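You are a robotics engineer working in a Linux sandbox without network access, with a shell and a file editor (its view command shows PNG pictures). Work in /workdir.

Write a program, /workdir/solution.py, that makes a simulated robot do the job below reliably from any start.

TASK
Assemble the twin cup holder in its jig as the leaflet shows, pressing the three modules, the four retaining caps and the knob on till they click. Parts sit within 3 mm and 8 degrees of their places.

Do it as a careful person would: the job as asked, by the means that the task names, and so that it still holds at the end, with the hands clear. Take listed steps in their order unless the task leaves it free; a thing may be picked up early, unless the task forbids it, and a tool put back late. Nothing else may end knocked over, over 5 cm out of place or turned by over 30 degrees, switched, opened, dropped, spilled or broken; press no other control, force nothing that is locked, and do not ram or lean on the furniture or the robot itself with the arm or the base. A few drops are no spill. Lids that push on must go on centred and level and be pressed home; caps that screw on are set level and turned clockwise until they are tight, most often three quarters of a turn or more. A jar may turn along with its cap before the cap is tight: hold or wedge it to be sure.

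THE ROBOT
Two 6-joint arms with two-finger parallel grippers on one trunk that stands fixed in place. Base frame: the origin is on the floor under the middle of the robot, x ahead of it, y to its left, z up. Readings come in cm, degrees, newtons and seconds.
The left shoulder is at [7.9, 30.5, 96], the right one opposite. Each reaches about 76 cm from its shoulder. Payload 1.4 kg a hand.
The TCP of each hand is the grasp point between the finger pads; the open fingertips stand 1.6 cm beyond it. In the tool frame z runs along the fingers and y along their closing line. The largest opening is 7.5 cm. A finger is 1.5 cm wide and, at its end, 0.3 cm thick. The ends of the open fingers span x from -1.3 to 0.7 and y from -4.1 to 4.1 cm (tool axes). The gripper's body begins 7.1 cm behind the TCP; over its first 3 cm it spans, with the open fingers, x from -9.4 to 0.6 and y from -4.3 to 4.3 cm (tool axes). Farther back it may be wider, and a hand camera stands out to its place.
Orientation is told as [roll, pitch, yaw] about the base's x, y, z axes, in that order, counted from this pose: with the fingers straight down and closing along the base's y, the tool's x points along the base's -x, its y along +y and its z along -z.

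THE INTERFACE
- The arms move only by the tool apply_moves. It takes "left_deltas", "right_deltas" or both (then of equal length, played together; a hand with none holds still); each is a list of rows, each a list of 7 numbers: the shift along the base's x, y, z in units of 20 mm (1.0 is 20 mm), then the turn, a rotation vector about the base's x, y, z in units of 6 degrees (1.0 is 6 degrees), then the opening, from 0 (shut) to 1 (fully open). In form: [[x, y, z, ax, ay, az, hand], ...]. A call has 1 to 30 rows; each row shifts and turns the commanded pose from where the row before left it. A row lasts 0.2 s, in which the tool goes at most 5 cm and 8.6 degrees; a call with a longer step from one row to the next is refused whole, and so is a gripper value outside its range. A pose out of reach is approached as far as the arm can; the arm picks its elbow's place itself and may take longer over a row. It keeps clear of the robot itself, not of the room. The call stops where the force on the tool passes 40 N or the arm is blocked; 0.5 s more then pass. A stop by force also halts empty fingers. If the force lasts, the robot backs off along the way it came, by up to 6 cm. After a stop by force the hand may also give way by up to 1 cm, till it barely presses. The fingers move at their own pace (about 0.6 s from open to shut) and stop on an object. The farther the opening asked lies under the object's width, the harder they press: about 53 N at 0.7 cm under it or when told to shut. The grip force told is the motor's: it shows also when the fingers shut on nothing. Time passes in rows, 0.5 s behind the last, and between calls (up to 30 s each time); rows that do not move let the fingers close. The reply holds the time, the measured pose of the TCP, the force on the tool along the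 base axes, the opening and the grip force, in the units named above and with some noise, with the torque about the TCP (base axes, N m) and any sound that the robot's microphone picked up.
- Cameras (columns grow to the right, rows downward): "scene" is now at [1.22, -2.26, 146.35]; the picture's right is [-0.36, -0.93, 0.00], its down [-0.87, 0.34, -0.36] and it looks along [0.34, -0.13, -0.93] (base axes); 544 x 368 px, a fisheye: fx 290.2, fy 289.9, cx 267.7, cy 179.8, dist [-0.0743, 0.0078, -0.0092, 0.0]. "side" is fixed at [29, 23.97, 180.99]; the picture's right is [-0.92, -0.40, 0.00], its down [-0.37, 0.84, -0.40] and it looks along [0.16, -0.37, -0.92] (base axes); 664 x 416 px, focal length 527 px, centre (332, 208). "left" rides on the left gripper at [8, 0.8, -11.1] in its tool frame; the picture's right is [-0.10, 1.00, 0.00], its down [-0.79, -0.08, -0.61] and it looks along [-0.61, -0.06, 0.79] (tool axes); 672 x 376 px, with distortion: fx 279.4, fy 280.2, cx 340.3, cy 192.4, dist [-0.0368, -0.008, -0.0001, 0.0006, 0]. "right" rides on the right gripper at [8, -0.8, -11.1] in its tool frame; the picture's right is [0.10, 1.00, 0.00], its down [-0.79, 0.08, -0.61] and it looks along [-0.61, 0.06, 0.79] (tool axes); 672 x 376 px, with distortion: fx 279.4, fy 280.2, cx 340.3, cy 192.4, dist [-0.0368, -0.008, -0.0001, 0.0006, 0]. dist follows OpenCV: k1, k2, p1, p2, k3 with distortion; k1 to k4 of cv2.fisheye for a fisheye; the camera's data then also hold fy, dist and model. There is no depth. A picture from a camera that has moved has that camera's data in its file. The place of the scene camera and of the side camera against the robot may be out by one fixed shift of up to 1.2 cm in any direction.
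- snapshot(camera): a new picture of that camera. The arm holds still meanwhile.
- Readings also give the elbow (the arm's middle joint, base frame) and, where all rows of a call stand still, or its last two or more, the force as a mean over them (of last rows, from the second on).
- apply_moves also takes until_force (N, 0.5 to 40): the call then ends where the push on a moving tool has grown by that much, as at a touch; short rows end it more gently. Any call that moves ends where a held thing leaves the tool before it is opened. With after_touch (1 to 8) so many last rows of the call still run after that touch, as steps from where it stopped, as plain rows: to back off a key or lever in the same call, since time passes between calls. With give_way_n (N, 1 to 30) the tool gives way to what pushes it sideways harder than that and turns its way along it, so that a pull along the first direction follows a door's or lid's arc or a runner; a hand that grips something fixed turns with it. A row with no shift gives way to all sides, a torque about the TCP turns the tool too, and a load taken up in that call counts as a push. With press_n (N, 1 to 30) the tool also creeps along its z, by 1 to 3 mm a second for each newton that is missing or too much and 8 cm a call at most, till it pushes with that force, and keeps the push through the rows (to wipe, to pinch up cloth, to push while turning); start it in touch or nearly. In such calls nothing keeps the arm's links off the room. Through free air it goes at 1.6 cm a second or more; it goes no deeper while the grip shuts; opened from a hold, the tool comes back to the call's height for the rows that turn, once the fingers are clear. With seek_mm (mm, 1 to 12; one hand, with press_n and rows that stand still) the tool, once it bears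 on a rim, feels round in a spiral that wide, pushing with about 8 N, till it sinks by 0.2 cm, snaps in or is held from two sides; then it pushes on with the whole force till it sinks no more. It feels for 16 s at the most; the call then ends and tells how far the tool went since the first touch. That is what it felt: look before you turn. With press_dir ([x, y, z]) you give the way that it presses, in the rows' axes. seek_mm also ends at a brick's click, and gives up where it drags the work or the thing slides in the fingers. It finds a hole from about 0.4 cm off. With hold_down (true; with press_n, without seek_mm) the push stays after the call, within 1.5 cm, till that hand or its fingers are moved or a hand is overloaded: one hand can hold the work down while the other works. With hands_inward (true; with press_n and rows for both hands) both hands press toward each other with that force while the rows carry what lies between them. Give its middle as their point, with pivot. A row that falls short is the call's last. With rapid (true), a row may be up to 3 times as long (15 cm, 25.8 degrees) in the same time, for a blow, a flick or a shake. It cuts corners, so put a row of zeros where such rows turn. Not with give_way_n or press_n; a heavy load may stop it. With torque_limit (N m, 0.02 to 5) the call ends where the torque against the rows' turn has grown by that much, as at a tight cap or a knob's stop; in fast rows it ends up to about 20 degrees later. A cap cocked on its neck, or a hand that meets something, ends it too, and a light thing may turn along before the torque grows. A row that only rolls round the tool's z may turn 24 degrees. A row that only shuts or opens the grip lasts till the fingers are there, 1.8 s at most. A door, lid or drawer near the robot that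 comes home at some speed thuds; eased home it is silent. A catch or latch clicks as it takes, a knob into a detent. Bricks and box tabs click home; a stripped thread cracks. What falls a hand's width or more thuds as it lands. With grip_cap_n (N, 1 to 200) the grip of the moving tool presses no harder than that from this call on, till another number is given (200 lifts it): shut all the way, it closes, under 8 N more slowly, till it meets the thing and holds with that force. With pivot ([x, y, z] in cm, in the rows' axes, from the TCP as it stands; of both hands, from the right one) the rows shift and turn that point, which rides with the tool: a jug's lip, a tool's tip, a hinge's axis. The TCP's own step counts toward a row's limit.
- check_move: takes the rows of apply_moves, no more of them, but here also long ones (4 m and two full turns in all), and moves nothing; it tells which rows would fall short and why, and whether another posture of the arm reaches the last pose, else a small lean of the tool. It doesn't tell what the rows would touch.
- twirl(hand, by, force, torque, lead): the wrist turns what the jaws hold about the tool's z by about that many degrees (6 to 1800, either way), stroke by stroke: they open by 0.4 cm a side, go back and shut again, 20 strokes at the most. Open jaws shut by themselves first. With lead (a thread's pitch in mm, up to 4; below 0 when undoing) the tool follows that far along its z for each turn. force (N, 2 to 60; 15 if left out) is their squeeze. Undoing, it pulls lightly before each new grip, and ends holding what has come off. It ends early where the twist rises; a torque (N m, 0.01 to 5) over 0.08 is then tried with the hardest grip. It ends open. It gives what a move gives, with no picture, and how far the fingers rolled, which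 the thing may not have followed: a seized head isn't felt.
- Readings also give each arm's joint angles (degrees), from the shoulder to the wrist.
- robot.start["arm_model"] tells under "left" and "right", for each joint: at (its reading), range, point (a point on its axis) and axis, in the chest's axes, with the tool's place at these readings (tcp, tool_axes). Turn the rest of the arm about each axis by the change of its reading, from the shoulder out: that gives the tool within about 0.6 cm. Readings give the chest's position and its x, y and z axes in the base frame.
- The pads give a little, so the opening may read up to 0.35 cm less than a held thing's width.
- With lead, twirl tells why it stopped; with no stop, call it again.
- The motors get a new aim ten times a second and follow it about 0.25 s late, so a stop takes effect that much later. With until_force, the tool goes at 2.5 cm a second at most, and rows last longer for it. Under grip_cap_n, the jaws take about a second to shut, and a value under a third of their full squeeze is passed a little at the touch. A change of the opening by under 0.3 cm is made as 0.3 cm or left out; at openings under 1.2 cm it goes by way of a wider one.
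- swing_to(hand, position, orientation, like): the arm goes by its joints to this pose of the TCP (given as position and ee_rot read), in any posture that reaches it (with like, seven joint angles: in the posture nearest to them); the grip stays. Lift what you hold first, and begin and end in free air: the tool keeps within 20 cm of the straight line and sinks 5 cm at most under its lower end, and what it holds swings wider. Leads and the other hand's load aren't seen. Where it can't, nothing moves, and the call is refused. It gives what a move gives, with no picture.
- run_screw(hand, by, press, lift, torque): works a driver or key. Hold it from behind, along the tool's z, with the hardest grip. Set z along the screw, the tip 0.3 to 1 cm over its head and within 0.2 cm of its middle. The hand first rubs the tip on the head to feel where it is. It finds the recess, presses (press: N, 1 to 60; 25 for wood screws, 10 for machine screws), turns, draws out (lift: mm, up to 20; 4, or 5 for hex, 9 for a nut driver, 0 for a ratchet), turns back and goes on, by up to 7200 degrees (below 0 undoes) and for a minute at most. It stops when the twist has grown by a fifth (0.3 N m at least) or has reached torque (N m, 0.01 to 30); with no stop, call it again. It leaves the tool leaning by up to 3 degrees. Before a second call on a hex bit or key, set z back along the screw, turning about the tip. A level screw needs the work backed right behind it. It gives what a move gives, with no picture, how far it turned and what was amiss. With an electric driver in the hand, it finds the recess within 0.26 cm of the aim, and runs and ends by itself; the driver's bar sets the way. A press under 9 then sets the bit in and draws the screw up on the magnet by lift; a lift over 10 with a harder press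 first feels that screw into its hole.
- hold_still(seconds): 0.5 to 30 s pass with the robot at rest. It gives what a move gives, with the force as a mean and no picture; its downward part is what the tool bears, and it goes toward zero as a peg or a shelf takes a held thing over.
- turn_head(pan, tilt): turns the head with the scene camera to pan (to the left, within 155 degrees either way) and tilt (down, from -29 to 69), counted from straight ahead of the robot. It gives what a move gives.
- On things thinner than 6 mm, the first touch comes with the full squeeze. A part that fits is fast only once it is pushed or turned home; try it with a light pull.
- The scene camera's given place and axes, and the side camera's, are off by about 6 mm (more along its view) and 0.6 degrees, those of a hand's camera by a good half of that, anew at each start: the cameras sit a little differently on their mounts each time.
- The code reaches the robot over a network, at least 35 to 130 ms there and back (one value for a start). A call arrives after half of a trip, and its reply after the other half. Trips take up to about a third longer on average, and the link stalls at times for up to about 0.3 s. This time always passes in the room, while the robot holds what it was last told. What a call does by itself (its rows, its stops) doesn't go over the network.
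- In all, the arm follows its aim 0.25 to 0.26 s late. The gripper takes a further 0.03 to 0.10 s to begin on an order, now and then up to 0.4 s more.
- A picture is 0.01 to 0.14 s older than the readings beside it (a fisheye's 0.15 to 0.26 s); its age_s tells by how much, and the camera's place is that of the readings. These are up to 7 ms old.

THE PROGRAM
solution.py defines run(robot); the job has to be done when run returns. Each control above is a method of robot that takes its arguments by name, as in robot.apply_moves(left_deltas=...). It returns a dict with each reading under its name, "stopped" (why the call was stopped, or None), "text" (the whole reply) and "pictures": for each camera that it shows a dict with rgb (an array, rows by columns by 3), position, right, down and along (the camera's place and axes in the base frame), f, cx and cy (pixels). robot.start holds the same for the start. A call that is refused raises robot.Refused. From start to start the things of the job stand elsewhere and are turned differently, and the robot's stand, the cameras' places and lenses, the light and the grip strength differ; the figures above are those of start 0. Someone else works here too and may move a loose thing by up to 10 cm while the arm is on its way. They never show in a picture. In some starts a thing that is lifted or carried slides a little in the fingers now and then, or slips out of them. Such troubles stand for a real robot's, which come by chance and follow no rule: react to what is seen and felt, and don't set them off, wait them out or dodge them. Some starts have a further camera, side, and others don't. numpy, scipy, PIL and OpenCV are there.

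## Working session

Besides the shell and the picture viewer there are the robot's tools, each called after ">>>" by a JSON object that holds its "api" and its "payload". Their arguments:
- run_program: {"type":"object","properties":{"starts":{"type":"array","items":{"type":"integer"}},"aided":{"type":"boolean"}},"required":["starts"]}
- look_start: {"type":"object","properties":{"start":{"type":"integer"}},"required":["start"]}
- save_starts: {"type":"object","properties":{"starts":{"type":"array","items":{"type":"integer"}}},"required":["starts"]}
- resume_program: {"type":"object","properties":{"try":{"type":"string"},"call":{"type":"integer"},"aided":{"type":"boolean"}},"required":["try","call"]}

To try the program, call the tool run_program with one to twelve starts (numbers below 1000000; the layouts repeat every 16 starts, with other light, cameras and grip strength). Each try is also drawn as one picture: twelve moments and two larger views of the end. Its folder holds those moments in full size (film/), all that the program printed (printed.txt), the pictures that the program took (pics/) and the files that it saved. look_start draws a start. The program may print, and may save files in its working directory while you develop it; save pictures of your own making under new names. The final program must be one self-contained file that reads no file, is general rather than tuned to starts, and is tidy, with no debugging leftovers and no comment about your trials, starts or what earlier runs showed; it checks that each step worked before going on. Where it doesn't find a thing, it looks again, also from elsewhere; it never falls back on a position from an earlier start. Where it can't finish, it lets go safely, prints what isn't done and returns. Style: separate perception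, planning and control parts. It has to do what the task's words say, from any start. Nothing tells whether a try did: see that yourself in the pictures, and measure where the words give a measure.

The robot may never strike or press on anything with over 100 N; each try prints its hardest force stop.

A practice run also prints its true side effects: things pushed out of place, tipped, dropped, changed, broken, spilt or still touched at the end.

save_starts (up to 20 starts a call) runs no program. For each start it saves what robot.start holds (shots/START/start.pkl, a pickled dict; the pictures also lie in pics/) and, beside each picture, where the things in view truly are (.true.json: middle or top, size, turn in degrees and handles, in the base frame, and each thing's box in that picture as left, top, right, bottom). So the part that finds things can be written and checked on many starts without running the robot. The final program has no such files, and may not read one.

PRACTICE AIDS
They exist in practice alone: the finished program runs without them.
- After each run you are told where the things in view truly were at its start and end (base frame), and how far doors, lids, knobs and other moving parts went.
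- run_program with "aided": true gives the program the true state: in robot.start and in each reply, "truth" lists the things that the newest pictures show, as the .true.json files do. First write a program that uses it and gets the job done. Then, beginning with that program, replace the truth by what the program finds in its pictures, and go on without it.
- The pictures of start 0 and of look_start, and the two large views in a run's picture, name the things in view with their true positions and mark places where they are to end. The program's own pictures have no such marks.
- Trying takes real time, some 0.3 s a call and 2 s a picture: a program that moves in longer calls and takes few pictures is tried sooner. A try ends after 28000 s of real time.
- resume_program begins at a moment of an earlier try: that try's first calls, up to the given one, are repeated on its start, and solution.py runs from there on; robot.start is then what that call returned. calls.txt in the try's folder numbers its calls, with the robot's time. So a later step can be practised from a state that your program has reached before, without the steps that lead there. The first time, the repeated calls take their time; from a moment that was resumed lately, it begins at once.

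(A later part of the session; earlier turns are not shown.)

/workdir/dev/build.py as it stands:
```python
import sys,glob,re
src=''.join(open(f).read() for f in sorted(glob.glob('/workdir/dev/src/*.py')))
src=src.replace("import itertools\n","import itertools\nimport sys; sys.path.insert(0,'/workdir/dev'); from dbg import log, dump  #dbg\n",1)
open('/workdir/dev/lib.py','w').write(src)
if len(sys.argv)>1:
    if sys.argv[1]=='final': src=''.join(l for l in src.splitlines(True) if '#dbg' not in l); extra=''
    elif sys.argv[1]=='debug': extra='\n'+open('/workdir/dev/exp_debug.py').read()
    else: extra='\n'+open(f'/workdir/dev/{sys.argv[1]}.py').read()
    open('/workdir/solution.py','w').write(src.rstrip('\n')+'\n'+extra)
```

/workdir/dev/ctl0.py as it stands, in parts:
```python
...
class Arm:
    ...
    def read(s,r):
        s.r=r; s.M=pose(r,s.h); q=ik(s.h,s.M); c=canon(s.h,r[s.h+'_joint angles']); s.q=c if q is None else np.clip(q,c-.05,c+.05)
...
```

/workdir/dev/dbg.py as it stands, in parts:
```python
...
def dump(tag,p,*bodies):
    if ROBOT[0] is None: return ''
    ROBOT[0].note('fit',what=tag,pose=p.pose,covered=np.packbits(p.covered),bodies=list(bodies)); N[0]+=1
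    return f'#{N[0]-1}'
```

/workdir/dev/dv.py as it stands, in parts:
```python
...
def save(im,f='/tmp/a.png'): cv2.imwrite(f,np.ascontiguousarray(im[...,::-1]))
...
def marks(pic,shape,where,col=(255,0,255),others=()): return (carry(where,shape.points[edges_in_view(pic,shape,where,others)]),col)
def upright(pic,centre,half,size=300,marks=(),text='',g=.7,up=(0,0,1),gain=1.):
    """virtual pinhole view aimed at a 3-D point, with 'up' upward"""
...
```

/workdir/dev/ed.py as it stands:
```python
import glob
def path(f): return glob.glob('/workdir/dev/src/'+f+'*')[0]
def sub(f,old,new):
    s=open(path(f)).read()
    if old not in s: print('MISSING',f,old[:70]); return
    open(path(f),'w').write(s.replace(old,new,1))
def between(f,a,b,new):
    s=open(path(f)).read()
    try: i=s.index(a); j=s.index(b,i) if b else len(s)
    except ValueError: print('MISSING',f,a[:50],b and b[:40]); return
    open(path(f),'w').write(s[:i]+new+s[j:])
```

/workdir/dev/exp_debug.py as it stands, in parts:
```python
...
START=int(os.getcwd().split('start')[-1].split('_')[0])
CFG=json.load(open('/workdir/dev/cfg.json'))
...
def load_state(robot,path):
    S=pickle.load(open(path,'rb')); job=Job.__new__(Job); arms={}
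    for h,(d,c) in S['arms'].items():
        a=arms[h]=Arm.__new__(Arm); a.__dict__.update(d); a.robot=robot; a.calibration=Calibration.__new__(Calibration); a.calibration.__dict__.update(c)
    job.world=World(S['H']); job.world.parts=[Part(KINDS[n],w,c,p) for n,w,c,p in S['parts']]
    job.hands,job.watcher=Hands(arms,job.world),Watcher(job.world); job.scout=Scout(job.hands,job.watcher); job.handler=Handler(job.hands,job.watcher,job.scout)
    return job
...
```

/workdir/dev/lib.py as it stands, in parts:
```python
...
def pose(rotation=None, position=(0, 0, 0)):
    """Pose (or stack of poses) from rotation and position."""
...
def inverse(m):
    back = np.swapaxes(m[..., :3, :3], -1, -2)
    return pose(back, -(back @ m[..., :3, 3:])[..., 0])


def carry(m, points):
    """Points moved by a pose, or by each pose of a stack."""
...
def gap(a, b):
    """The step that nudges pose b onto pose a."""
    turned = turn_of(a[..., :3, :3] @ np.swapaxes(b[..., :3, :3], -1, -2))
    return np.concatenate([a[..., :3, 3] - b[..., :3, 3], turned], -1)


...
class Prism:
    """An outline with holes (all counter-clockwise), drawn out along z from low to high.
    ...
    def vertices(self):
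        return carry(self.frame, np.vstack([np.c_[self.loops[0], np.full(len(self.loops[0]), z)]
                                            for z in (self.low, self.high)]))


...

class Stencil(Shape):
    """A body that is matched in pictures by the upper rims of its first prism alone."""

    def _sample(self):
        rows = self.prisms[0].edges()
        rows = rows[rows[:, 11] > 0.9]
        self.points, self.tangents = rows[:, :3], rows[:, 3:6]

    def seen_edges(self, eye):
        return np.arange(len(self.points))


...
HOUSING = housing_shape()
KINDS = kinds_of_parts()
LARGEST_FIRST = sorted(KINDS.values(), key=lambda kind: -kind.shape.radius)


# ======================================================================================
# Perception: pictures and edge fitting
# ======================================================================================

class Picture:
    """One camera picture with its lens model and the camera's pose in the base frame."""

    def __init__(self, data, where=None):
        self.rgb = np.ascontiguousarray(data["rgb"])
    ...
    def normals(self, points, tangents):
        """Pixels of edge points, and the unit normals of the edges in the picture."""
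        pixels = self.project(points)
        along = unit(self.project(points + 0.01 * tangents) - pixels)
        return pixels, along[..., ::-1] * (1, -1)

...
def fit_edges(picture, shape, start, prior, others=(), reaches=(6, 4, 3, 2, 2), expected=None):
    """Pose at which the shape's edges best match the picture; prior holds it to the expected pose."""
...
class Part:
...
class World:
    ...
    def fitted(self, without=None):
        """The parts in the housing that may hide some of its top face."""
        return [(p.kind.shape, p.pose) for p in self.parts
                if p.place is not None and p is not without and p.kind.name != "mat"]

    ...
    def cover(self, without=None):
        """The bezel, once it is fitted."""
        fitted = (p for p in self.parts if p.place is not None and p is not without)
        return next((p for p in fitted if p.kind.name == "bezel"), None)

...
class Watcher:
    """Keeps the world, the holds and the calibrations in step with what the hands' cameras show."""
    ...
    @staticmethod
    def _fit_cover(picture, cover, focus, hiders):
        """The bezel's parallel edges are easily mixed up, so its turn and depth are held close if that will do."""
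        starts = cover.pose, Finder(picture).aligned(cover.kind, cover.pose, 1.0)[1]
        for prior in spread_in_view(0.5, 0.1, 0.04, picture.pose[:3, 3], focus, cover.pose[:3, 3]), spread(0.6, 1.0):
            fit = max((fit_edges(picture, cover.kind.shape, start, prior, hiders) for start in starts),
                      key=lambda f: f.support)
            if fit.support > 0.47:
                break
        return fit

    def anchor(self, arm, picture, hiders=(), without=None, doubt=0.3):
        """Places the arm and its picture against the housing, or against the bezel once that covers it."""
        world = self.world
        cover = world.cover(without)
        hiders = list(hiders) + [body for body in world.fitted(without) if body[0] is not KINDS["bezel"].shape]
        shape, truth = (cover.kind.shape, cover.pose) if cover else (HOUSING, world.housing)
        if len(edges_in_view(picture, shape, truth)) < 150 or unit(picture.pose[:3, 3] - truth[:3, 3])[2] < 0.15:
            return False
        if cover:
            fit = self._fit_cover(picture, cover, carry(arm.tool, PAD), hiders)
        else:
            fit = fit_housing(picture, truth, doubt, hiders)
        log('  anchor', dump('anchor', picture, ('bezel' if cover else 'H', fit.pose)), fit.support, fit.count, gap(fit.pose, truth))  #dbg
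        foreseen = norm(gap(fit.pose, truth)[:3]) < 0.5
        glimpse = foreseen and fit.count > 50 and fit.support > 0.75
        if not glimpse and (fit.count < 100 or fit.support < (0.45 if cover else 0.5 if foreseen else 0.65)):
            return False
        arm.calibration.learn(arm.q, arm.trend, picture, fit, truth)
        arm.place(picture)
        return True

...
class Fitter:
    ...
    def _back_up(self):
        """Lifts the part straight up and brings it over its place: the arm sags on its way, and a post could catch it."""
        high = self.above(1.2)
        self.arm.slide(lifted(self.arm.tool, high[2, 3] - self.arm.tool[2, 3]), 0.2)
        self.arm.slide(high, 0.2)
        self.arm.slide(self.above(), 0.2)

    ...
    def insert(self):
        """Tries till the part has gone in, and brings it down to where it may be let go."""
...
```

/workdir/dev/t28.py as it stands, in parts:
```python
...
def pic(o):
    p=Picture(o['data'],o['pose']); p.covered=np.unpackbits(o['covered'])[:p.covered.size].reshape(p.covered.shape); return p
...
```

```bash
cd /workdir/dev; python - <<'E'
from ed import *
sub('20','''class Stencil(Shape):''','''class Lid(Shape):
    """A plate with things on it. The near side of its rim isn't matched: like edges run close below that."""

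    def seen_edges(self, eye):
        index = super().seen_edges(eye)
        points, outward = self.points[index], self.normals[index, :, :2].sum(1)
        rim = (np.abs(points[:, :2]) > self.vertices[:, :2].max(0) - 0.55).any(1)
        near = ((eye - points)[:, :2] * outward).sum(1) > 0
        return index[~(rim & near & (points[:, 2] <= self.prisms[0].high))]


class Stencil(Shape):''')
sub('30','''LARGEST_FIRST = sorted(KINDS.values(), key=lambda kind: -kind.shape.radius)
''','''LARGEST_FIRST = sorted(KINDS.values(), key=lambda kind: -kind.shape.radius)


@cache
def cover_shape(capped):
    """The fitted bezel as one body with the caps that sit in these places."""
    bezel, cap = KINDS["bezel"], KINDS["cap"]
    frames = [inverse(bezel.places[0]) @ cap.places[place] for place in capped]
    caps = [Prism(cap.shape.prisms[0].loops[0], 0, cap.height, "plain", frame=frame, spacing=0.08) for frame in frames]
    return Lid(*bezel.shape.prisms, *caps)
''')
sub('57','def _fit_cover(picture, cover, focus, hiders):','def _fit_cover(picture, cover, shape, focus, hiders):')
sub('57','''            fit = max((fit_edges(picture, cover.kind.shape, start, prior, hiders) for start in starts),
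                      key=lambda f: f.support)
''','''            fit = max((fit_edges(picture, shape, start, prior, hiders) for start in starts), key=lambda f: f.support)
''')
between('57','''        hiders = list(hiders) + [body''','''        if len(edges_in_view''','''        covering = KINDS["bezel"].shape, KINDS["cap"].shape
        hiders = list(hiders) + [body for body in world.fitted(without) if body[0] not in covering]
        shape, truth = (cover_shape(world.taken_places(KINDS["cap"])), cover.pose) if cover else (HOUSING, world.housing)
''')
sub('57','self._fit_cover(picture, cover, carry','self._fit_cover(picture, cover, shape, carry')
E
grep -n "def free_places" -A5 src/55*; grep -n "^from copy" -B3 -A3 src/*; grep -n '"bezel"' src/30* | head
```

```text
89:    def free_places(self, kind):
90-        taken = {p.place for p in self.parts if p.kind is kind}
91-        return [k for k in range(len(kind.places)) if k not in taken]
92-
93-    def place_under(self, part):
94-        """The index of the free place in which a loose part sits, home or not, else None."""
src/10_geometry.py-5-"""
src/10_geometry.py-6-import itertools
src/10_geometry.py-7-from contextlib import suppress
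src/10_geometry.py:8:from copy import copy
src/10_geometry.py-9-from dataclasses import dataclass, field
src/10_geometry.py-10-
src/10_geometry.py-11-import cv2
125:        self.two_faced = self.module or self.name == "bezel"     # it looks much the same the other way round
206:        Kind("bezel", bezel_shape(), [shift(z=0.8)], 1, [-z], webs, 1.7),
222:    bezel, cap = KINDS["bezel"], KINDS["cap"]
```

```bash
cd /workdir/dev; python - <<'E'
from ed import *
sub('10','from dataclasses import dataclass, field\n','from dataclasses import dataclass, field\nfrom functools import cache\n')
sub('55','''    def free_places(self, kind):
        taken = {p.place for p in self.parts if p.kind is kind}
        return [k for k in range(len(kind.places)) if k not in taken]
''','''    def taken_places(self, kind):
        return frozenset(p.place for p in self.parts if p.kind is kind and p.place is not None)

    def free_places(self, kind):
        return [k for k in range(len(kind.places)) if k not in self.taken_places(kind)]
''')
sub('57','''        shape, truth = (cover_shape(world.taken_places(KINDS["cap"])), cover.pose) if cover else (HOUSING, world.housing)
''','''        shape = cover_shape(world.taken_places(KINDS["cap"])) if cover else HOUSING
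        truth = cover.pose if cover else world.housing
''')
sub('80','"""Lifts the part straight up and brings it over its place: the arm sags on its way, and a post could catch it."""','"""Lifts the part well clear before it goes over its place: the arm sags, and a post could catch the part."""')
E
python build.py debug; cat exp_debug.py; cat cfg.json; for s in 030_start319 030_start335 030_start330 028_start106 027_start92; do grep -A1 "DONE cap" ../runs/$s/out.txt | grep STATE | tail -1 | sed "s/^/$s /"; done
```

```text
# ---- development harness
import os,pickle,traceback,time,rec,json
START=int(os.getcwd().split('start')[-1].split('_')[0])
CFG=json.load(open('/workdir/dev/cfg.json'))
def save_state(job,robot):
    arms=job.hands.arms; keep={h:(a.robot,a.reply) for h,a in arms.items()}
    for a in arms.values(): a.robot=None; a.reply={k:v for k,v in a.reply.items() if k!='pictures'}
    S=dict(H=job.world.housing,parts=[(p.kind.name,p.pose,p.certainty,p.place) for p in job.world.parts],arms={h:({k:v for k,v in a.__dict__.items() if k!='calibration'},a.calibration.__dict__) for h,a in arms.items()})
    pickle.dump(S,open(f'state_{robot.n}.pkl','wb'))
    for h,a in arms.items(): a.robot,a.reply=keep[h]
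    log('STATE',robot.n,'cpu',time.process_time(),'MB',__import__('resource').getrusage(0).ru_maxrss//1024)
def load_state(robot,path):
    S=pickle.load(open(path,'rb')); job=Job.__new__(Job); arms={}
    for h,(d,c) in S['arms'].items():
        a=arms[h]=Arm.__new__(Arm); a.__dict__.update(d); a.robot=robot; a.calibration=Calibration.__new__(Calibration); a.calibration.__dict__.update(c)
    job.world=World(S['H']); job.world.parts=[Part(KINDS[n],w,c,p) for n,w,c,p in S['parts']]
    job.hands,job.watcher=Hands(arms,job.world),Watcher(job.world); job.scout=Scout(job.hands,job.watcher); job.handler=Handler(job.hands,job.watcher,job.scout)
    return job
INSERT=Fitter.insert; RNG=np.random.default_rng(START)
def dropping(self):
    Fitter.insert=INSERT; self._close_in()
    self.arm.slide(shift(*RNG.uniform(-2,2,2))@self.above(2.5))
    self.arm.set_grip(self.hold.width+1.5); self.arm.send([self.arm.aim]*3); self.arm.set_grip(0); log('DROPPED',self.kind.name)
    raise Halted('dropped')
def tumbling(self):
    Fitter.insert=INSERT; arm=self.arm; t=arm.tool; p=carry(t,PAD)
    t=shift(*p)@pose(turn(t[:3,1]*RNG.uniform(15,35)))@shift(*-p)@t
    if t[2,2]>arm.tool[2,2]+0.3 or lean_of(t)>55: t=arm.tool
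    arm.slide(lifted(t,RNG.uniform(1,6)),0.6)
    arm.set_grip(self.hold.width+1.5); arm.send([arm.aim]*3); arm.set_grip(0); log('DROPPED',self.kind.name)
    raise Halted('dropped')
def run(robot):
    robot=rec.Rec(robot); plan=CFG.get(str(START),CFG.get('all'))
    try:
        if CFG.get('resume'): robot.n=int(CFG['resume'].split('_')[-1][:-4]); job=load_state(robot,CFG['resume'])
        else: job=Job(robot); robot.note('H',H=job.world.housing); job.scout.take_stock(); save_state(job,robot)
        log('STOCK',[(k.name,job.world.missing(k)) for k in KINDS.values() if job.world.missing(k)])
        for name in plan or [k.name for k in KINDS.values() for _ in job.world.free_places(k)]:
            if name=='far':
                far=lambda p:min(norm(p.middle[:2]-BASE[h][:2]) for h in HANDS)
                for n in range(7):
                    p=max(job.world.loose(),key=far); log('FAR',p.kind.name,far(p))
                    if far(p)<70.2: break
                    try: job.handler.advance(p)
                    except Setback as e: log('SETBACK',repr(e))
                    if job.world.missing(p.kind): job.scout.search(p.kind,job.handler.lost_at)
            elif ':' in name:
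                how,name=name.split(':'); Fitter.insert=dropping if how=='drop' else tumbling
                try: job.fit_one(KINDS[name]); log('DONE',name)
                except Impasse as e: log('IMPASSE',e)
            else: job.fit_one(KINDS[name]); log('DONE',name)
            save_state(job,robot)
        job.hands.park(); log('END')
    except Exception:
        log('CRASH',traceback.format_exc()[-900:]); print(traceback.format_exc()[-200:])
{"all":null}
030_start319 1603 STATE 954 cpu 121.09 MB 403
030_start335 1775 STATE 1046 cpu 133.63 MB 376
030_start330 1485 STATE 878 cpu 131.10 MB 379
028_start106 1309 STATE 808 cpu 68.19 MB 376
027_start92 2411 STATE 1480 cpu 109.67 MB 408
```

```bash
cd /workdir/dev; python - <<'E'
s=open('exp_debug.py').read()
s=s.replace("if CFG.get('resume'): robot.n=int(CFG['resume'].split('_')[-1][:-4]); job=load_state(robot,CFG['resume'])","RES=CFG.get('resume',{}).get(str(START))\n        if RES: robot.n=int(RES.split('_')[-1][:-4]); job=load_state(robot,RES)")
open('exp_debug.py','w').write(s)
import json
json.dump({"all":None,"resume":{"319":"/workdir/runs/030_start319/state_954.pkl","335":"/workdir/runs/030_start335/state_1046.pkl"}},open('cfg.json','w'))
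E
python build.py debug; python - <<'E'
import sys; sys.path.insert(0,'/workdir/dev')
from t28 import *
import time
o=[o for o in D if o['id']=='030_start335:351'][0]; p=pic(o)
t=time.time(); sh=cover_shape(frozenset(o['caps'])); print(time.time()-t,len(sh.points))
x=Watcher._fit_cover(p,Part(B,o['truth']),sh,o['held'][:3,3],hiders(o,'B')); print(x.support,x.count,gap(x.pose,o['fit']))
save(upright(p,carry(x.pose,(0,0,0)),13,800,[marks(p,sh,x.pose,others=hiders(o,'B'))],up=-p.pose[:3,1]))
E
```

```text
0.14418864250183105 5506
0.7515274949083504 491 [-0.33 -0.27 -0.33  0.1  -0.23 -0.15]
```

View /tmp/a.png

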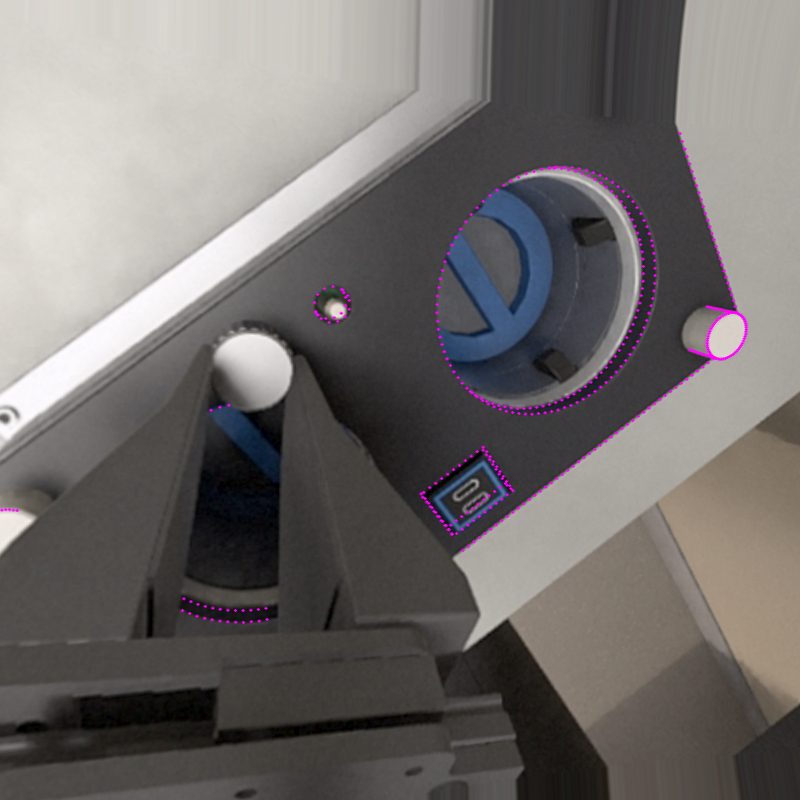

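>>> {"api": "resume_program", "payload": {"try": "030_start319", "call": 954}}

```text
start 319: the program ran to its end; ended at 1762 s after 94 calls; force stops 0; side effects: none; picture: runs/031_start319/film.png
truly, at the start (base frame, cm): blue well mat middle [47.5, 28.9, 74.4], turned -89.0 degrees; white light ring middle [64.0, 6.8, 74.4], turned -94.0 degrees; blue well mat middle [49.0, 12.1, 74.4], turned -89.0 degrees; white light ring middle [57.8, -32.5, 74.4], turned -91.0 degrees; orange grip finger middle [46.8, 3.7, 75.4], turned -155.0 degrees; orange grip finger middle [53.0, 21.8, 75.4], turned -39.0 degrees; orange grip finger middle [56.5, 7.9, 75.4], turned -159.0 degrees; orange grip finger middle [61.2, 19.2, 75.4], turned -78.0 degrees; orange grip finger middle [35.5, -3.7, 75.4], turned 72.0 degrees; orange grip finger middle [41.5, 8.7, 75.4], turned -126.0 degrees; black trim bezel middle [67.2, -11.2, 74.4], turned -88.0 degrees; black charger module middle [38.3, -27.8, 75.0], turned -147.0 degrees; yellow lamp module middle [76.8, -41.1, 74.7], turned -80.0 degrees; green dimmer module middle [67.2, -36.5, 74.9], turned -16.0 degrees; silver dimmer knob middle [53.9, -40.4, 74.7], turned -88.0 degrees; white retaining cap middle [48.4, -31.6, 74.6], turned 93.0 degrees
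truly, at the end (base frame, cm): blue well mat middle [50.4, -18.3, 75.3], turned 90.0 degrees; white light ring middle [50.3, -6.8, 80.4], turned 124.0 degrees; blue well mat middle [50.4, -6.8, 75.3], turned 90.0 degrees; white light ring middle [50.4, -18.2, 80.4], turned -75.0 degrees; orange grip finger middle [50.5, -22.5, 79.3], turned -90.0 degrees; orange grip finger middle [54.7, -6.9, 79.3], turned 0.0 degrees; orange grip finger middle [50.5, -2.6, 79.3], turned 90.0 degrees; orange grip finger middle [54.7, -18.3, 79.3], turned 1.0 degrees; orange grip finger middle [46.2, -6.9, 79.3], turned -180.0 degrees; orange grip finger middle [46.2, -18.3, 79.3], turned 180.0 degrees; black trim bezel middle [50.5, -12.6, 81.2], turned -90.0 degrees; black charger module middle [46.5, -12.5, 79.9], turned 90.0 degrees; yellow lamp module middle [50.5, -12.5, 79.3], turned -90.0 degrees; green dimmer module middle [54.5, -12.5, 80.2], turned -180.0 degrees; silver dimmer knob middle [54.5, -12.5, 82.5], turned -59.0 degrees; white retaining cap middle [54.9, -2.5, 82.3], turned 152.0 degrees
```

```bash
cd /workdir/runs; grep -vE "trim|held #" 031_start319/out.txt | cut -c1-120 | head -70
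```

```text
0 STOCK []
0 plan knob right  lean 15 15 cost 4.25 place 0 .00 pad [.00 .00 .85]
1610   locate knob #0  .52 1.00 .30 [-.07 -.02 -.17 .16 -.08 -.00]
1614  at [-.17 .02 -.11 .09 .32 .00]
1615  grip 1.94 2.10
1617   slipped .66 .42 .79 .47
1630   anchor #2 .85 649 [-.04 .04 -.02 -.01 -.02 -.06]
1632   anchor #4 .75 532 [-.07 -.03 .00 -.08 .05 .04]
1639   anchor #6 .68 474 [.03 .05 -.03 -.02 .05 -.02]
1639   resting .03 -.96
1647   anchor #8 .76 527 [.00 -.05 .06 -.06 -.07 -.08]
1652  hover [-.03 .05 .27]
1655  touch [-.07 .15 -.09]
1659  stir [-.06 .16 -.08]
1663  stir [-.02 .16 -.10]
1664   anchor #10 .77 505 [.07 .01 -.03 -.04 .02 .09]
1664  seen [-.04 .18 .02]
1664 ATTEMPT knob 0 level False
1671   anchor #12 .76 522 [-.04 -.06 .04 -.04 -.07 -.09]
1681  hover [-.07 -.05 .14]
1684  touch [-.08 -.14 -.08]
1688  stir [-.11 -.13 -.07]
1692  stir [-.09 -.14 -.08]
1693   anchor #14 .74 509 [-.04 .18 -.05 -.05 .05 .22]
1693  seen [-.01 .26 .47]
1693 ATTEMPT knob 1 level False
1699   anchor #16 .76 535 [.04 -.16 .10 -.05 -.08 -.18]
1706  hover [-.09 .03 .44]
1710  touch [-.04 -.10 -.10]
1714  stir [-.03 -.08 -.10]
1718  stir [.08 -.04 -.11]
1719   anchor #18 .78 518 [-.01 .04 -.08 .03 -.01 .01]
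1719  seen [.17 .03 .04]
1719 ATTEMPT knob 2 level False
1725   anchor #20 .75 524 [.03 -.05 .04 -.03 -.06 -.07]
1732   anchor #22 .69 473 [-.00 .02 -.02 -.02 .07 .06]
1732   resting .01 -.96
1739   anchor #24 .75 541 [-.01 .01 -.01 -.02 -.07 -.06]
1744  hover [-.18 .08 .41]
1747  touch [-.17 -.12 -.69]
1747   anchor #26 .78 477 [-.07 .19 .04 -.00 .05 .21]
1747  seen [.03 -.00 -.65]
1749  press 10 1.81 [-2.2, -1.3, 10.8] 0 [.03 4.88 1.56 .44 4.65 .09]
1751   TEXT heard snap
1751  press 18 1.73 [-4.2, -2.6, 19.9] 1 [.01 7.45 3.43 .59 8.79 .24]
1753 ATTEMPT knob 3 level True
1756 DONE knob
1756 STATE 1047 cpu 5.76 MB 166
1762 END
```

```bash
cd /workdir/dev; echo '{"all":null}' > cfg.json; python build.py debug
```

```text
(no output)
```

>>> {"api": "run_program", "payload": {"starts": [400,401,402,403,410,412,414,415,418,419]}}

```text
start 400: the program ran to its end; ended at 1596 s after 988 calls; force stops 1, the hardest at 40 N; side effects: none; picture: runs/032_start400/film.png
truly, at the start (base frame, cm): blue well mat middle [41.3, 3.1, 74.4], turned 157.0 degrees; white light ring middle [59.1, 2.6, 74.4], turned 18.0 degrees; blue well mat middle [44.0, 15.5, 74.4], turned 63.0 degrees; white light ring middle [65.6, -39.3, 74.4], turned 86.0 degrees; orange grip finger middle [38.9, -21.6, 75.4], turned 28.0 degrees; orange grip finger middle [69.2, 7.1, 75.4], turned 62.0 degrees; orange grip finger middle [51.4, 11.9, 75.4], turned -92.0 degrees; orange grip finger middle [70.3, -1.2, 75.4], turned 152.0 degrees; orange grip finger middle [50.3, 7.5, 75.4], turned -14.0 degrees; orange grip finger middle [62.9, 13.5, 75.4], turned 179.0 degrees; black trim bezel middle [67.0, -17.5, 74.4], turned -90.0 degrees; black charger module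 middle [55.8, -44.2, 75.0], turned 15.0 degrees; yellow lamp module middle [47.7, -41.3, 74.7], turned -141.0 degrees; green dimmer module middle [38.2, -29.1, 74.9], turned -49.0 degrees; silver dimmer knob middle [35.8, -34.9, 74.7], turned -1.0 degrees; white retaining cap middle [35.6, -39.1, 74.6], turned 57.0 degrees
truly, at the end (base frame, cm): blue well mat middle [50.3, -11.9, 75.3], turned 90.0 degrees; white light ring middle [50.5, -11.9, 80.4], turned -132.0 degrees; blue well mat middle [50.6, -23.3, 75.3], turned 89.0 degrees; white light ring middle [50.4, -23.2, 80.4], turned 104.0 degrees; orange grip finger middle [50.4, -27.5, 79.3], turned -90.0 degrees; orange grip finger middle [54.7, -11.8, 79.3], turned 0.0 degrees; orange grip finger middle [46.2, -23.2, 79.3], turned -180.0 degrees; orange grip finger middle [50.4, -7.6, 79.3], turned 90.0 degrees; orange grip finger middle [46.2, -11.8, 79.3], turned -180.0 degrees; orange grip finger middle [54.7, -23.3, 79.3], turned 1.0 degrees; black trim bezel middle [50.4, -17.6, 81.2], turned -90.0 degrees; black charger module middle [46.4, -17.5, 79.9], turned 90.0 degrees; yellow lamp module middle [50.4, -17.5, 79.3], turned 90.0 degrees; green dimmer module middle [54.5, -17.5, 80.2], turned -180.0 degrees; silver dimmer knob middle [54.5, -17.5, 82.5], turned -25.0 degrees; white retaining cap middle [46.0, -7.5, 82.3], turned 28.0 degrees

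start 401: the program ran to its end; ended at 1545 s after 948 calls; force stops 0; side effects: none; picture: runs/032_start401/film.png
truly, at the start (base frame, cm): blue well mat middle [52.7, 19.7, 74.4], turned -85.0 degrees; white light ring middle [68.5, 12.0, 74.4], turned -90.0 degrees; blue well mat middle [42.3, 11.9, 74.4], turned 90.0 degrees; white light ring middle [65.6, -27.3, 74.4], turned 68.0 degrees; orange grip finger middle [41.3, -2.7, 75.4], turned -108.0 degrees; orange grip finger middle [35.4, -4.4, 75.4], turned -163.0 degrees; orange grip finger middle [75.5, 7.9, 75.4], turned -80.0 degrees; orange grip finger middle [69.3, 23.7, 75.4], turned 29.0 degrees; orange grip finger middle [35.2, 23.7, 75.4], turned 108.0 degrees; orange grip finger middle [60.9, 25.9, 75.4], turned -124.0 degrees; black trim bezel middle [66.3, -7.3, 74.4], turned -96.0 degrees; black charger module middle [37.8, -21.4, 75.0], turned -143.0 degrees; yellow lamp module middle [41.8, -7.8, 74.7], turned -58.0 degrees; green dimmer module middle [49.6, -25.6, 74.9], turned 59.0 degrees; silver dimmer knob middle [52.4, -37.9, 74.7], turned -86.0 degrees; white retaining cap middle [44.6, -26.1, 74.6], turned 121.0 degrees
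truly, at the end (base frame, cm): blue well mat middle [50.5, -13.3, 75.3], turned -89.0 degrees; white light ring middle [50.4, -1.9, 80.4], turned 121.0 degrees; blue well mat middle [50.3, -1.8, 75.3], turned 91.0 degrees; white light ring middle [50.4, -13.2, 80.4], turned 38.0 degrees; orange grip finger middle [46.3, -13.2, 79.3], turned -180.0 degrees; orange grip finger middle [46.2, -1.9, 79.3], turned -180.0 degrees; orange grip finger middle [50.4, 2.4, 79.3], turned 90.0 degrees; orange grip finger middle [54.7, -1.8, 79.3], turned 0.0 degrees; orange grip finger middle [50.6, -17.5, 79.3], turned -89.0 degrees; orange grip finger middle [54.8, -13.2, 79.3], turned 0.0 degrees; black trim bezel middle [50.6, -7.5, 81.2], turned -90.0 degrees; black charger module middle [46.5, -7.5, 79.9], turned 90.0 degrees; yellow lamp module middle [50.5, -7.5, 79.3], turned 90.0 degrees; green dimmer module middle [54.5, -7.5, 80.2], turned 90.0 degrees; silver dimmer knob middle [54.5, -7.5, 82.5], turned -53.0 degrees; white retaining cap middle [46.0, 2.5, 82.3], turned -119.0 degrees

start 402: the program ran to its end; ended at 1414 s after 867 calls; force stops 0; side effects: none; picture: runs/032_start402/film.png
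truly, at the start (base frame, cm): blue well mat middle [54.7, 15.4, 74.4], turned 34.0 degrees; white light ring middle [55.9, 28.0, 74.4], turned 153.0 degrees; blue well mat middle [35.1, 17.3, 74.4], turned -4.0 degrees; white light ring middle [68.0, -25.7, 74.4], turned -137.0 degrees; orange grip finger middle [40.5, -3.7, 75.4], turned 103.0 degrees; orange grip finger middle [46.5, 7.7, 75.4], turned -63.0 degrees; orange grip finger middle [40.0, 10.3, 75.4], turned 68.0 degrees; orange grip finger middle [70.6, 25.8, 75.4], turned 95.0 degrees; orange grip finger middle [44.9, 12.1, 75.4], turned 101.0 degrees; orange grip finger middle [47.0, 20.0, 75.4], turned 103.0 degrees; black trim bezel middle [69.9, -5.5, 74.4], turned -92.0 degrees; black charger module middle [41.6, -37.4, 75.0], turned 168.0 degrees; yellow lamp module middle [59.0, -38.1, 74.7], turned -146.0 degrees; green dimmer module middle [56.0, -30.3, 74.9], turned -59.0 degrees; silver dimmer knob middle [47.7, -37.0, 74.7], turned -10.0 degrees; white retaining cap middle [39.8, -9.2, 74.6], turned 55.0 degrees
truly, at the end (base frame, cm): blue well mat middle [50.4, -1.8, 75.3], turned 88.0 degrees; white light ring middle [50.4, -1.9, 80.4], turned -178.0 degrees; blue well mat middle [50.3, -13.3, 75.3], turned -92.0 degrees; white light ring middle [50.4, -13.2, 80.4], turned -154.0 degrees; orange grip finger middle [46.3, -1.8, 79.3], turned 180.0 degrees; orange grip finger middle [54.7, -1.9, 79.3], turned 0.0 degrees; orange grip finger middle [50.5, -17.5, 79.3], turned -90.0 degrees; orange grip finger middle [54.7, -13.3, 79.3], turned 0.0 degrees; orange grip finger middle [50.5, 2.4, 79.3], turned 90.0 degrees; orange grip finger middle [46.2, -13.2, 79.3], turned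 180.0 degrees; black trim bezel middle [50.4, -7.6, 81.2], turned -90.0 degrees; black charger module middle [46.5, -7.5, 79.9], turned -90.0 degrees; yellow lamp module middle [50.5, -7.5, 79.3], turned -90.0 degrees; green dimmer module middle [54.5, -7.5, 80.2], turned 180.0 degrees; silver dimmer knob middle [54.5, -7.5, 82.5], turned 41.0 degrees; white retaining cap middle [46.0, -17.5, 82.3], turned -155.0 degrees

start 403: the program ran to its end; ended at 1655 s after 1007 calls; force stops 0; side effects: none; picture: runs/032_start403/film.png
truly, at the start (base frame, cm): blue well mat middle [38.3, 19.4, 74.4], turned -147.0 degrees; white light ring middle [67.6, 8.8, 74.4], turned -82.0 degrees; blue well mat middle [48.8, 6.7, 74.4], turned -32.0 degrees; white light ring middle [41.9, -34.1, 74.4], turned 21.0 degrees; orange grip finger middle [58.1, 2.8, 75.4], turned 11.0 degrees; orange grip finger middle [54.2, 22.8, 75.4], turned -79.0 degrees; orange grip finger middle [51.5, 17.4, 75.4], turned 161.0 degrees; orange grip finger middle [57.0, 16.2, 75.4], turned 73.0 degrees; orange grip finger middle [52.8, 30.2, 75.4], turned 143.0 degrees; orange grip finger middle [71.4, 18.2, 75.4], turned -83.0 degrees; black trim bezel middle [65.4, -11.5, 74.4], turned -91.0 degrees; black charger module middle [53.4, -43.0, 75.0], turned -7.0 degrees; yellow lamp module middle [75.0, -36.3, 74.7], turned 113.0 degrees; green dimmer module middle [66.2, -34.9, 74.9], turned 122.0 degrees; silver dimmer knob middle [70.2, -29.6, 74.7], turned 156.0 degrees; white retaining cap middle [35.2, -4.0, 74.6], turned 125.0 degrees
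truly, at the end (base frame, cm): blue well mat middle [50.4, -18.3, 75.3], turned -90.0 degrees; white light ring middle [50.5, -6.7, 80.4], turned 141.0 degrees; blue well mat middle [50.3, -6.9, 75.3], turned -89.0 degrees; white light ring middle [50.4, -18.1, 80.4], turned 156.0 degrees; orange grip finger middle [46.2, -6.9, 79.3], turned 180.0 degrees; orange grip finger middle [50.4, -22.5, 79.3], turned -90.0 degrees; orange grip finger middle [46.2, -18.2, 79.3], turned 180.0 degrees; orange grip finger middle [50.5, -2.6, 79.3], turned 90.0 degrees; orange grip finger middle [54.7, -6.8, 79.3], turned 2.0 degrees; orange grip finger middle [54.7, -18.2, 79.3], turned 0.0 degrees; black trim bezel middle [50.4, -12.5, 81.2], turned -90.0 degrees; black charger module middle [46.5, -12.5, 79.9], turned 90.0 degrees; yellow lamp module middle [50.5, -12.5, 79.3], turned 90.0 degrees; green dimmer module middle [54.5, -12.5, 80.2], turned 180.0 degrees; silver dimmer knob middle [54.5, -12.5, 82.5], turned 102.0 degrees; white retaining cap middle [46.1, -2.5, 82.3], turned 124.0 degrees

start 410: the program ran to its end; ended at 1626 s after 980 calls; force stops 0; side effects: none; picture: runs/032_start410/film.png
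truly, at the start (base frame, cm): blue well mat middle [47.5, 2.4, 74.4], turned 111.0 degrees; white light ring middle [68.3, -4.6, 74.4], turned -99.0 degrees; blue well mat middle [57.3, -2.5, 74.4], turned -90.0 degrees; white light ring middle [71.4, -43.2, 74.4], turned -94.0 degrees; orange grip finger middle [39.7, 4.2, 75.4], turned -148.0 degrees; orange grip finger middle [42.1, -6.2, 75.4], turned 132.0 degrees; orange grip finger middle [65.4, 9.3, 75.4], turned -82.0 degrees; orange grip finger middle [36.3, -1.3, 75.4], turned 26.0 degrees; orange grip finger middle [50.5, 12.4, 75.4], turned 178.0 degrees; orange grip finger middle [35.2, 11.1, 75.4], turned -127.0 degrees; black trim bezel middle [68.8, -22.8, 74.4], turned -91.0 degrees; black charger module middle [46.7, -44.4, 75.0], turned 113.0 degrees; yellow lamp module middle [62.2, -40.2, 74.7], turned -171.0 degrees; green dimmer module middle [41.7, -50.8, 74.9], turned -10.0 degrees; silver dimmer knob middle [38.0, -41.1, 74.7], turned 168.0 degrees; white retaining cap middle [60.7, -55.3, 74.6], turned 119.0 degrees
truly, at the end (base frame, cm): blue well mat middle [50.3, -28.2, 75.3], turned 89.0 degrees; white light ring middle [50.4, -16.7, 80.4], turned -110.0 degrees; blue well mat middle [50.3, -16.8, 75.3], turned -89.0 degrees; white light ring middle [50.5, -28.2, 80.4], turned -122.0 degrees; orange grip finger middle [46.2, -28.2, 79.3], turned 180.0 degrees; orange grip finger middle [50.4, -12.6, 79.3], turned 90.0 degrees; orange grip finger middle [50.4, -32.5, 79.3], turned -90.0 degrees; orange grip finger middle [46.2, -16.8, 79.3], turned 180.0 degrees; orange grip finger middle [54.7, -16.8, 79.3], turned 0.0 degrees; orange grip finger middle [54.7, -28.2, 79.3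], turned 0.0 degrees; black trim bezel middle [50.4, -22.5, 81.2], turned -90.0 degrees; black charger module middle [46.4, -22.5, 79.9], turned 90.0 degrees; yellow lamp module middle [50.4, -22.5, 79.3], turned -90.0 degrees; green dimmer module middle [54.5, -22.5, 80.2], turned -180.0 degrees; silver dimmer knob middle [54.5, -22.5, 82.5], turned 105.0 degrees; white retaining cap middle [46.1, -12.5, 82.3], turned -60.0 degrees

start 412: the program ran to its end; ended at 1522 s after 924 calls; force stops 0; side effects: none; picture: runs/032_start412/film.png
truly, at the start (base frame, cm): blue well mat middle [38.0, -17.8, 74.4], turned 104.0 degrees; white light ring middle [68.2, 9.1, 74.4], turned -98.0 degrees; blue well mat middle [40.1, 6.5, 74.4], turned 23.0 degrees; white light ring middle [59.6, -32.5, 74.4], turned -104.0 degrees; orange grip finger middle [45.4, 21.3, 75.4], turned -150.0 degrees; orange grip finger middle [35.0, 13.6, 75.4], turned 174.0 degrees; orange grip finger middle [56.8, 4.3, 75.4], turned 111.0 degrees; orange grip finger middle [50.0, 8.2, 75.4], turned -141.0 degrees; orange grip finger middle [52.8, 20.8, 75.4], turned -131.0 degrees; orange grip finger middle [59.7, 17.9, 75.4], turned 50.0 degrees; black trim bezel middle [67.0, -12.5, 74.4], turned -90.0 degrees; black charger module middle [76.3, -42.1, 75.0], turned -175.0 degrees; yellow lamp module middle [39.1, -35.4, 74.7], turned 51.0 degrees; green dimmer module middle [59.7, -42.4, 74.9], turned -147.0 degrees; silver dimmer knob middle [49.5, -31.1, 74.7], turned 63.0 degrees; white retaining cap middle [53.2, -43.7, 74.6], turned -12.0 degrees
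truly, at the end (base frame, cm): blue well mat middle [50.4, -18.3, 75.3], turned 90.0 degrees; white light ring middle [50.3, -6.8, 80.4], turned 107.0 degrees; blue well mat middle [50.4, -6.9, 75.3], turned -91.0 degrees; white light ring middle [50.5, -18.3, 80.4], turned -105.0 degrees; orange grip finger middle [54.7, -6.9, 79.3], turned 0.0 degrees; orange grip finger middle [46.2, -18.2, 79.3], turned 180.0 degrees; orange grip finger middle [46.2, -6.8, 79.3], turned 179.0 degrees; orange grip finger middle [50.5, -2.6, 79.3], turned 90.0 degrees; orange grip finger middle [54.7, -18.3, 79.3], turned 0.0 degrees; orange grip finger middle [50.4, -22.5, 79.3], turned -91.0 degrees; black trim bezel middle [50.4, -12.6, 81.2], turned -90.0 degrees; black charger module middle [46.4, -12.5, 79.9], turned 90.0 degrees; yellow lamp module middle [50.5, -12.5, 79.3], turned -90.0 degrees; green dimmer module middle [54.5, -12.5, 80.2], turned 180.0 degrees; silver dimmer knob middle [54.5, -12.5, 82.5], turned -77.0 degrees; white retaining cap middle [54.9, -2.5, 82.3], turned 49.0 degrees

start 414: the program ran to its end; ended at 1677 s after 1047 calls; force stops 0; side effects: none; picture: runs/032_start414/film.png
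truly, at the start (base frame, cm): blue well mat middle [48.0, 30.8, 74.4], turned -30.0 degrees; white light ring middle [70.0, 12.5, 74.4], turned -75.0 degrees; blue well mat middle [56.6, 13.5, 74.4], turned -29.0 degrees; white light ring middle [62.6, -29.0, 74.4], turned -115.0 degrees; orange grip finger middle [44.0, 7.1, 75.4], turned -165.0 degrees; orange grip finger middle [69.1, 21.4, 75.4], turned -160.0 degrees; orange grip finger middle [38.8, 0.1, 75.4], turned -41.0 degrees; orange grip finger middle [38.4, 11.0, 75.4], turned -155.0 degrees; orange grip finger middle [47.3, 13.3, 75.4], turned 49.0 degrees; orange grip finger middle [50.2, 22.2, 75.4], turned 6.0 degrees; black trim bezel middle [69.0, -8.3, 74.4], turned -77.0 degrees; black charger module middle [40.1, -7.7, 75.0], turned -65.0 degrees; yellow lamp module middle [38.5, -37.4, 74.7], turned 42.0 degrees; green dimmer module middle [74.0, -37.0, 74.9], turned 18.0 degrees; silver dimmer knob middle [42.4, -28.4, 74.7], turned 164.0 degrees; white retaining cap middle [37.8, -21.9, 74.6], turned 130.0 degrees
truly, at the end (base frame, cm): blue well mat middle [50.4, -13.3, 75.3], turned 91.0 degrees; white light ring middle [50.5, -2.0, 80.4], turned -142.0 degrees; blue well mat middle [50.5, -1.9, 75.3], turned -90.0 degrees; white light ring middle [50.4, -13.2, 80.4], turned -104.0 degrees; orange grip finger middle [46.2, -13.3, 79.3], turned 179.0 degrees; orange grip finger middle [54.7, -1.9, 79.3], turned 0.0 degrees; orange grip finger middle [46.2, -1.8, 79.3], turned 180.0 degrees; orange grip finger middle [50.5, -17.5, 79.3], turned -90.0 degrees; orange grip finger middle [50.5, 2.4, 79.3], turned 90.0 degrees; orange grip finger middle [54.7, -13.3, 79.3], turned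 0.0 degrees; black trim bezel middle [50.4, -7.6, 81.2], turned -90.0 degrees; black charger module middle [46.5, -7.6, 79.9], turned -90.0 degrees; yellow lamp module middle [50.5, -7.6, 79.3], turned -90.0 degrees; green dimmer module middle [54.5, -7.6, 80.2], turned 180.0 degrees; silver dimmer knob middle [54.5, -7.6, 82.5], turned -92.0 degrees; white retaining cap middle [54.9, -17.6, 82.3], turned 31.0 degrees

start 415: the program ran to its end; ended at 1627 s after 996 calls; force stops 0; side effects: none; picture: runs/032_start415/film.png
truly, at the start (base frame, cm): blue well mat middle [47.5, 28.9, 74.4], turned -89.0 degrees; white light ring middle [64.0, 6.8, 74.4], turned -94.0 degrees; blue well mat middle [49.0, 12.1, 74.4], turned -89.0 degrees; white light ring middle [57.8, -32.5, 74.4], turned -91.0 degrees; orange grip finger middle [46.8, 3.7, 75.4], turned -155.0 degrees; orange grip finger middle [53.0, 21.8, 75.4], turned -39.0 degrees; orange grip finger middle [56.5, 7.9, 75.4], turned -159.0 degrees; orange grip finger middle [61.2, 19.2, 75.4], turned -78.0 degrees; orange grip finger middle [35.5, -3.7, 75.4], turned 72.0 degrees; orange grip finger middle [41.5, 8.7, 75.4], turned -126.0 degrees; black trim bezel middle [67.2, -11.2, 74.4], turned -88.0 degrees; black charger module middle [38.3, -27.8, 75.0], turned -147.0 degrees; yellow lamp module middle [76.8, -41.1, 74.7], turned -80.0 degrees; green dimmer module middle [67.2, -36.5, 74.9], turned -16.0 degrees; silver dimmer knob middle [53.9, -40.4, 74.7], turned -88.0 degrees; white retaining cap middle [48.4, -31.6, 74.6], turned 93.0 degrees
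truly, at the end (base frame, cm): blue well mat middle [50.5, -18.2, 75.3], turned 91.0 degrees; white light ring middle [50.4, -6.8, 80.4], turned 150.0 degrees; blue well mat middle [50.4, -6.8, 75.3], turned 89.0 degrees; white light ring middle [50.5, -18.2, 80.4], turned -76.0 degrees; orange grip finger middle [46.2, -6.8, 79.3], turned -180.0 degrees; orange grip finger middle [54.7, -18.2, 79.3], turned 0.0 degrees; orange grip finger middle [50.4, -2.5, 79.3], turned 90.0 degrees; orange grip finger middle [54.7, -6.7, 79.3], turned 0.0 degrees; orange grip finger middle [50.5, -22.4, 79.3], turned -90.0 degrees; orange grip finger middle [46.3, -18.2, 79.3], turned -180.0 degrees; black trim bezel middle [50.5, -12.5, 81.2], turned -90.0 degrees; black charger module middle [46.5, -12.5, 79.9], turned 90.0 degrees; yellow lamp module middle [50.5, -12.5, 79.3], turned -90.0 degrees; green dimmer module middle [54.5, -12.5, 80.2], turned 1.0 degrees; silver dimmer knob middle [54.5, -12.5, 82.5], turned -57.0 degrees; white retaining cap middle [54.8, -2.5, 82.3], turned 153.0 degrees

start 418: the program ran to its end; ended at 1502 s after 936 calls; force stops 0; side effects: none; picture: runs/032_start418/film.png
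truly, at the start (base frame, cm): blue well mat middle [54.7, 15.4, 74.4], turned 34.0 degrees; white light ring middle [55.9, 28.0, 74.4], turned 153.0 degrees; blue well mat middle [35.1, 17.3, 74.4], turned -4.0 degrees; white light ring middle [68.0, -25.7, 74.4], turned -137.0 degrees; orange grip finger middle [40.5, -3.7, 75.4], turned 103.0 degrees; orange grip finger middle [46.5, 7.7, 75.4], turned -63.0 degrees; orange grip finger middle [40.0, 10.3, 75.4], turned 68.0 degrees; orange grip finger middle [70.6, 25.8, 75.4], turned 95.0 degrees; orange grip finger middle [44.9, 12.1, 75.4], turned 101.0 degrees; orange grip finger middle [47.0, 20.0, 75.4], turned 103.0 degrees; black trim bezel middle [69.9, -5.5, 74.4], turned -92.0 degrees; black charger module middle [41.6, -37.4, 75.0], turned 168.0 degrees; yellow lamp module middle [59.0, -38.1, 74.7], turned -146.0 degrees; green dimmer module middle [56.0, -30.3, 74.9], turned -59.0 degrees; silver dimmer knob middle [47.7, -37.0, 74.7], turned -10.0 degrees; white retaining cap middle [39.8, -9.2, 74.6], turned 55.0 degrees
truly, at the end (base frame, cm): blue well mat middle [50.4, -1.8, 75.3], turned 91.0 degrees; white light ring middle [50.4, -1.8, 80.4], turned -165.0 degrees; blue well mat middle [50.4, -13.3, 75.3], turned -90.0 degrees; white light ring middle [50.4, -13.1, 80.4], turned -179.0 degrees; orange grip finger middle [46.2, -1.8, 79.3], turned 180.0 degrees; orange grip finger middle [50.5, -17.5, 79.3], turned -91.0 degrees; orange grip finger middle [54.7, -13.2, 79.3], turned 0.0 degrees; orange grip finger middle [54.7, -1.8, 79.3], turned 0.0 degrees; orange grip finger middle [50.5, 2.4, 79.3], turned 90.0 degrees; orange grip finger middle [46.2, -13.2, 79.3], turned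 180.0 degrees; black trim bezel middle [50.4, -7.5, 81.2], turned -90.0 degrees; black charger module middle [46.4, -7.5, 79.9], turned -90.0 degrees; yellow lamp module middle [50.5, -7.5, 79.3], turned 90.0 degrees; green dimmer module middle [54.5, -7.5, 80.2], turned -90.0 degrees; silver dimmer knob middle [54.5, -7.5, 82.5], turned 37.0 degrees; white retaining cap middle [46.0, -17.5, 82.3], turned -154.0 degrees

start 419: the program ran to its end; ended at 1787 s after 1069 calls; force stops 0; side effects: none; picture: runs/032_start419/film.png
truly, at the start (base frame, cm): blue well mat middle [38.3, 19.4, 74.4], turned -147.0 degrees; white light ring middle [67.6, 8.8, 74.4], turned -82.0 degrees; blue well mat middle [48.8, 6.7, 74.4], turned -32.0 degrees; white light ring middle [41.9, -34.1, 74.4], turned 21.0 degrees; orange grip finger middle [58.1, 2.8, 75.4], turned 11.0 degrees; orange grip finger middle [54.2, 22.8, 75.4], turned -79.0 degrees; orange grip finger middle [51.5, 17.4, 75.4], turned 161.0 degrees; orange grip finger middle [57.0, 16.2, 75.4], turned 73.0 degrees; orange grip finger middle [52.8, 30.2, 75.4], turned 143.0 degrees; orange grip finger middle [71.4, 18.2, 75.4], turned -83.0 degrees; black trim bezel middle [65.4, -11.5, 74.4], turned -91.0 degrees; black charger module middle [53.4, -43.0, 75.0], turned -7.0 degrees; yellow lamp module middle [75.0, -36.3, 74.7], turned 113.0 degrees; green dimmer module middle [66.2, -34.9, 74.9], turned 122.0 degrees; silver dimmer knob middle [70.2, -29.6, 74.7], turned 156.0 degrees; white retaining cap middle [35.2, -4.0, 74.6], turned 125.0 degrees
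truly, at the end (base frame, cm): blue well mat middle [50.4, -18.2, 75.3], turned -88.0 degrees; white light ring middle [50.4, -6.8, 80.4], turned 140.0 degrees; blue well mat middle [50.3, -6.8, 75.3], turned -89.0 degrees; white light ring middle [50.4, -18.2, 80.4], turned 156.0 degrees; orange grip finger middle [46.2, -6.8, 79.3], turned -180.0 degrees; orange grip finger middle [50.4, -22.5, 79.3], turned -90.0 degrees; orange grip finger middle [46.2, -18.2, 79.3], turned -180.0 degrees; orange grip finger middle [50.4, -2.5, 79.3], turned 90.0 degrees; orange grip finger middle [54.7, -6.8, 79.3], turned 0.0 degrees; orange grip finger middle [54.7, -18.2, 79.3], turned 0.0 degrees; black trim bezel middle [50.4, -12.6, 81.2], turned -90.0 degrees; black charger module middle [46.4, -12.5, 79.9], turned 90.0 degrees; yellow lamp module middle [50.4, -12.5, 79.3], turned 90.0 degrees; green dimmer module middle [54.4, -12.5, 80.2], turned -180.0 degrees; silver dimmer knob middle [54.5, -12.5, 82.5], turned 98.0 degrees; white retaining cap middle [46.0, -2.5, 82.3], turned -39.0 degrees
```

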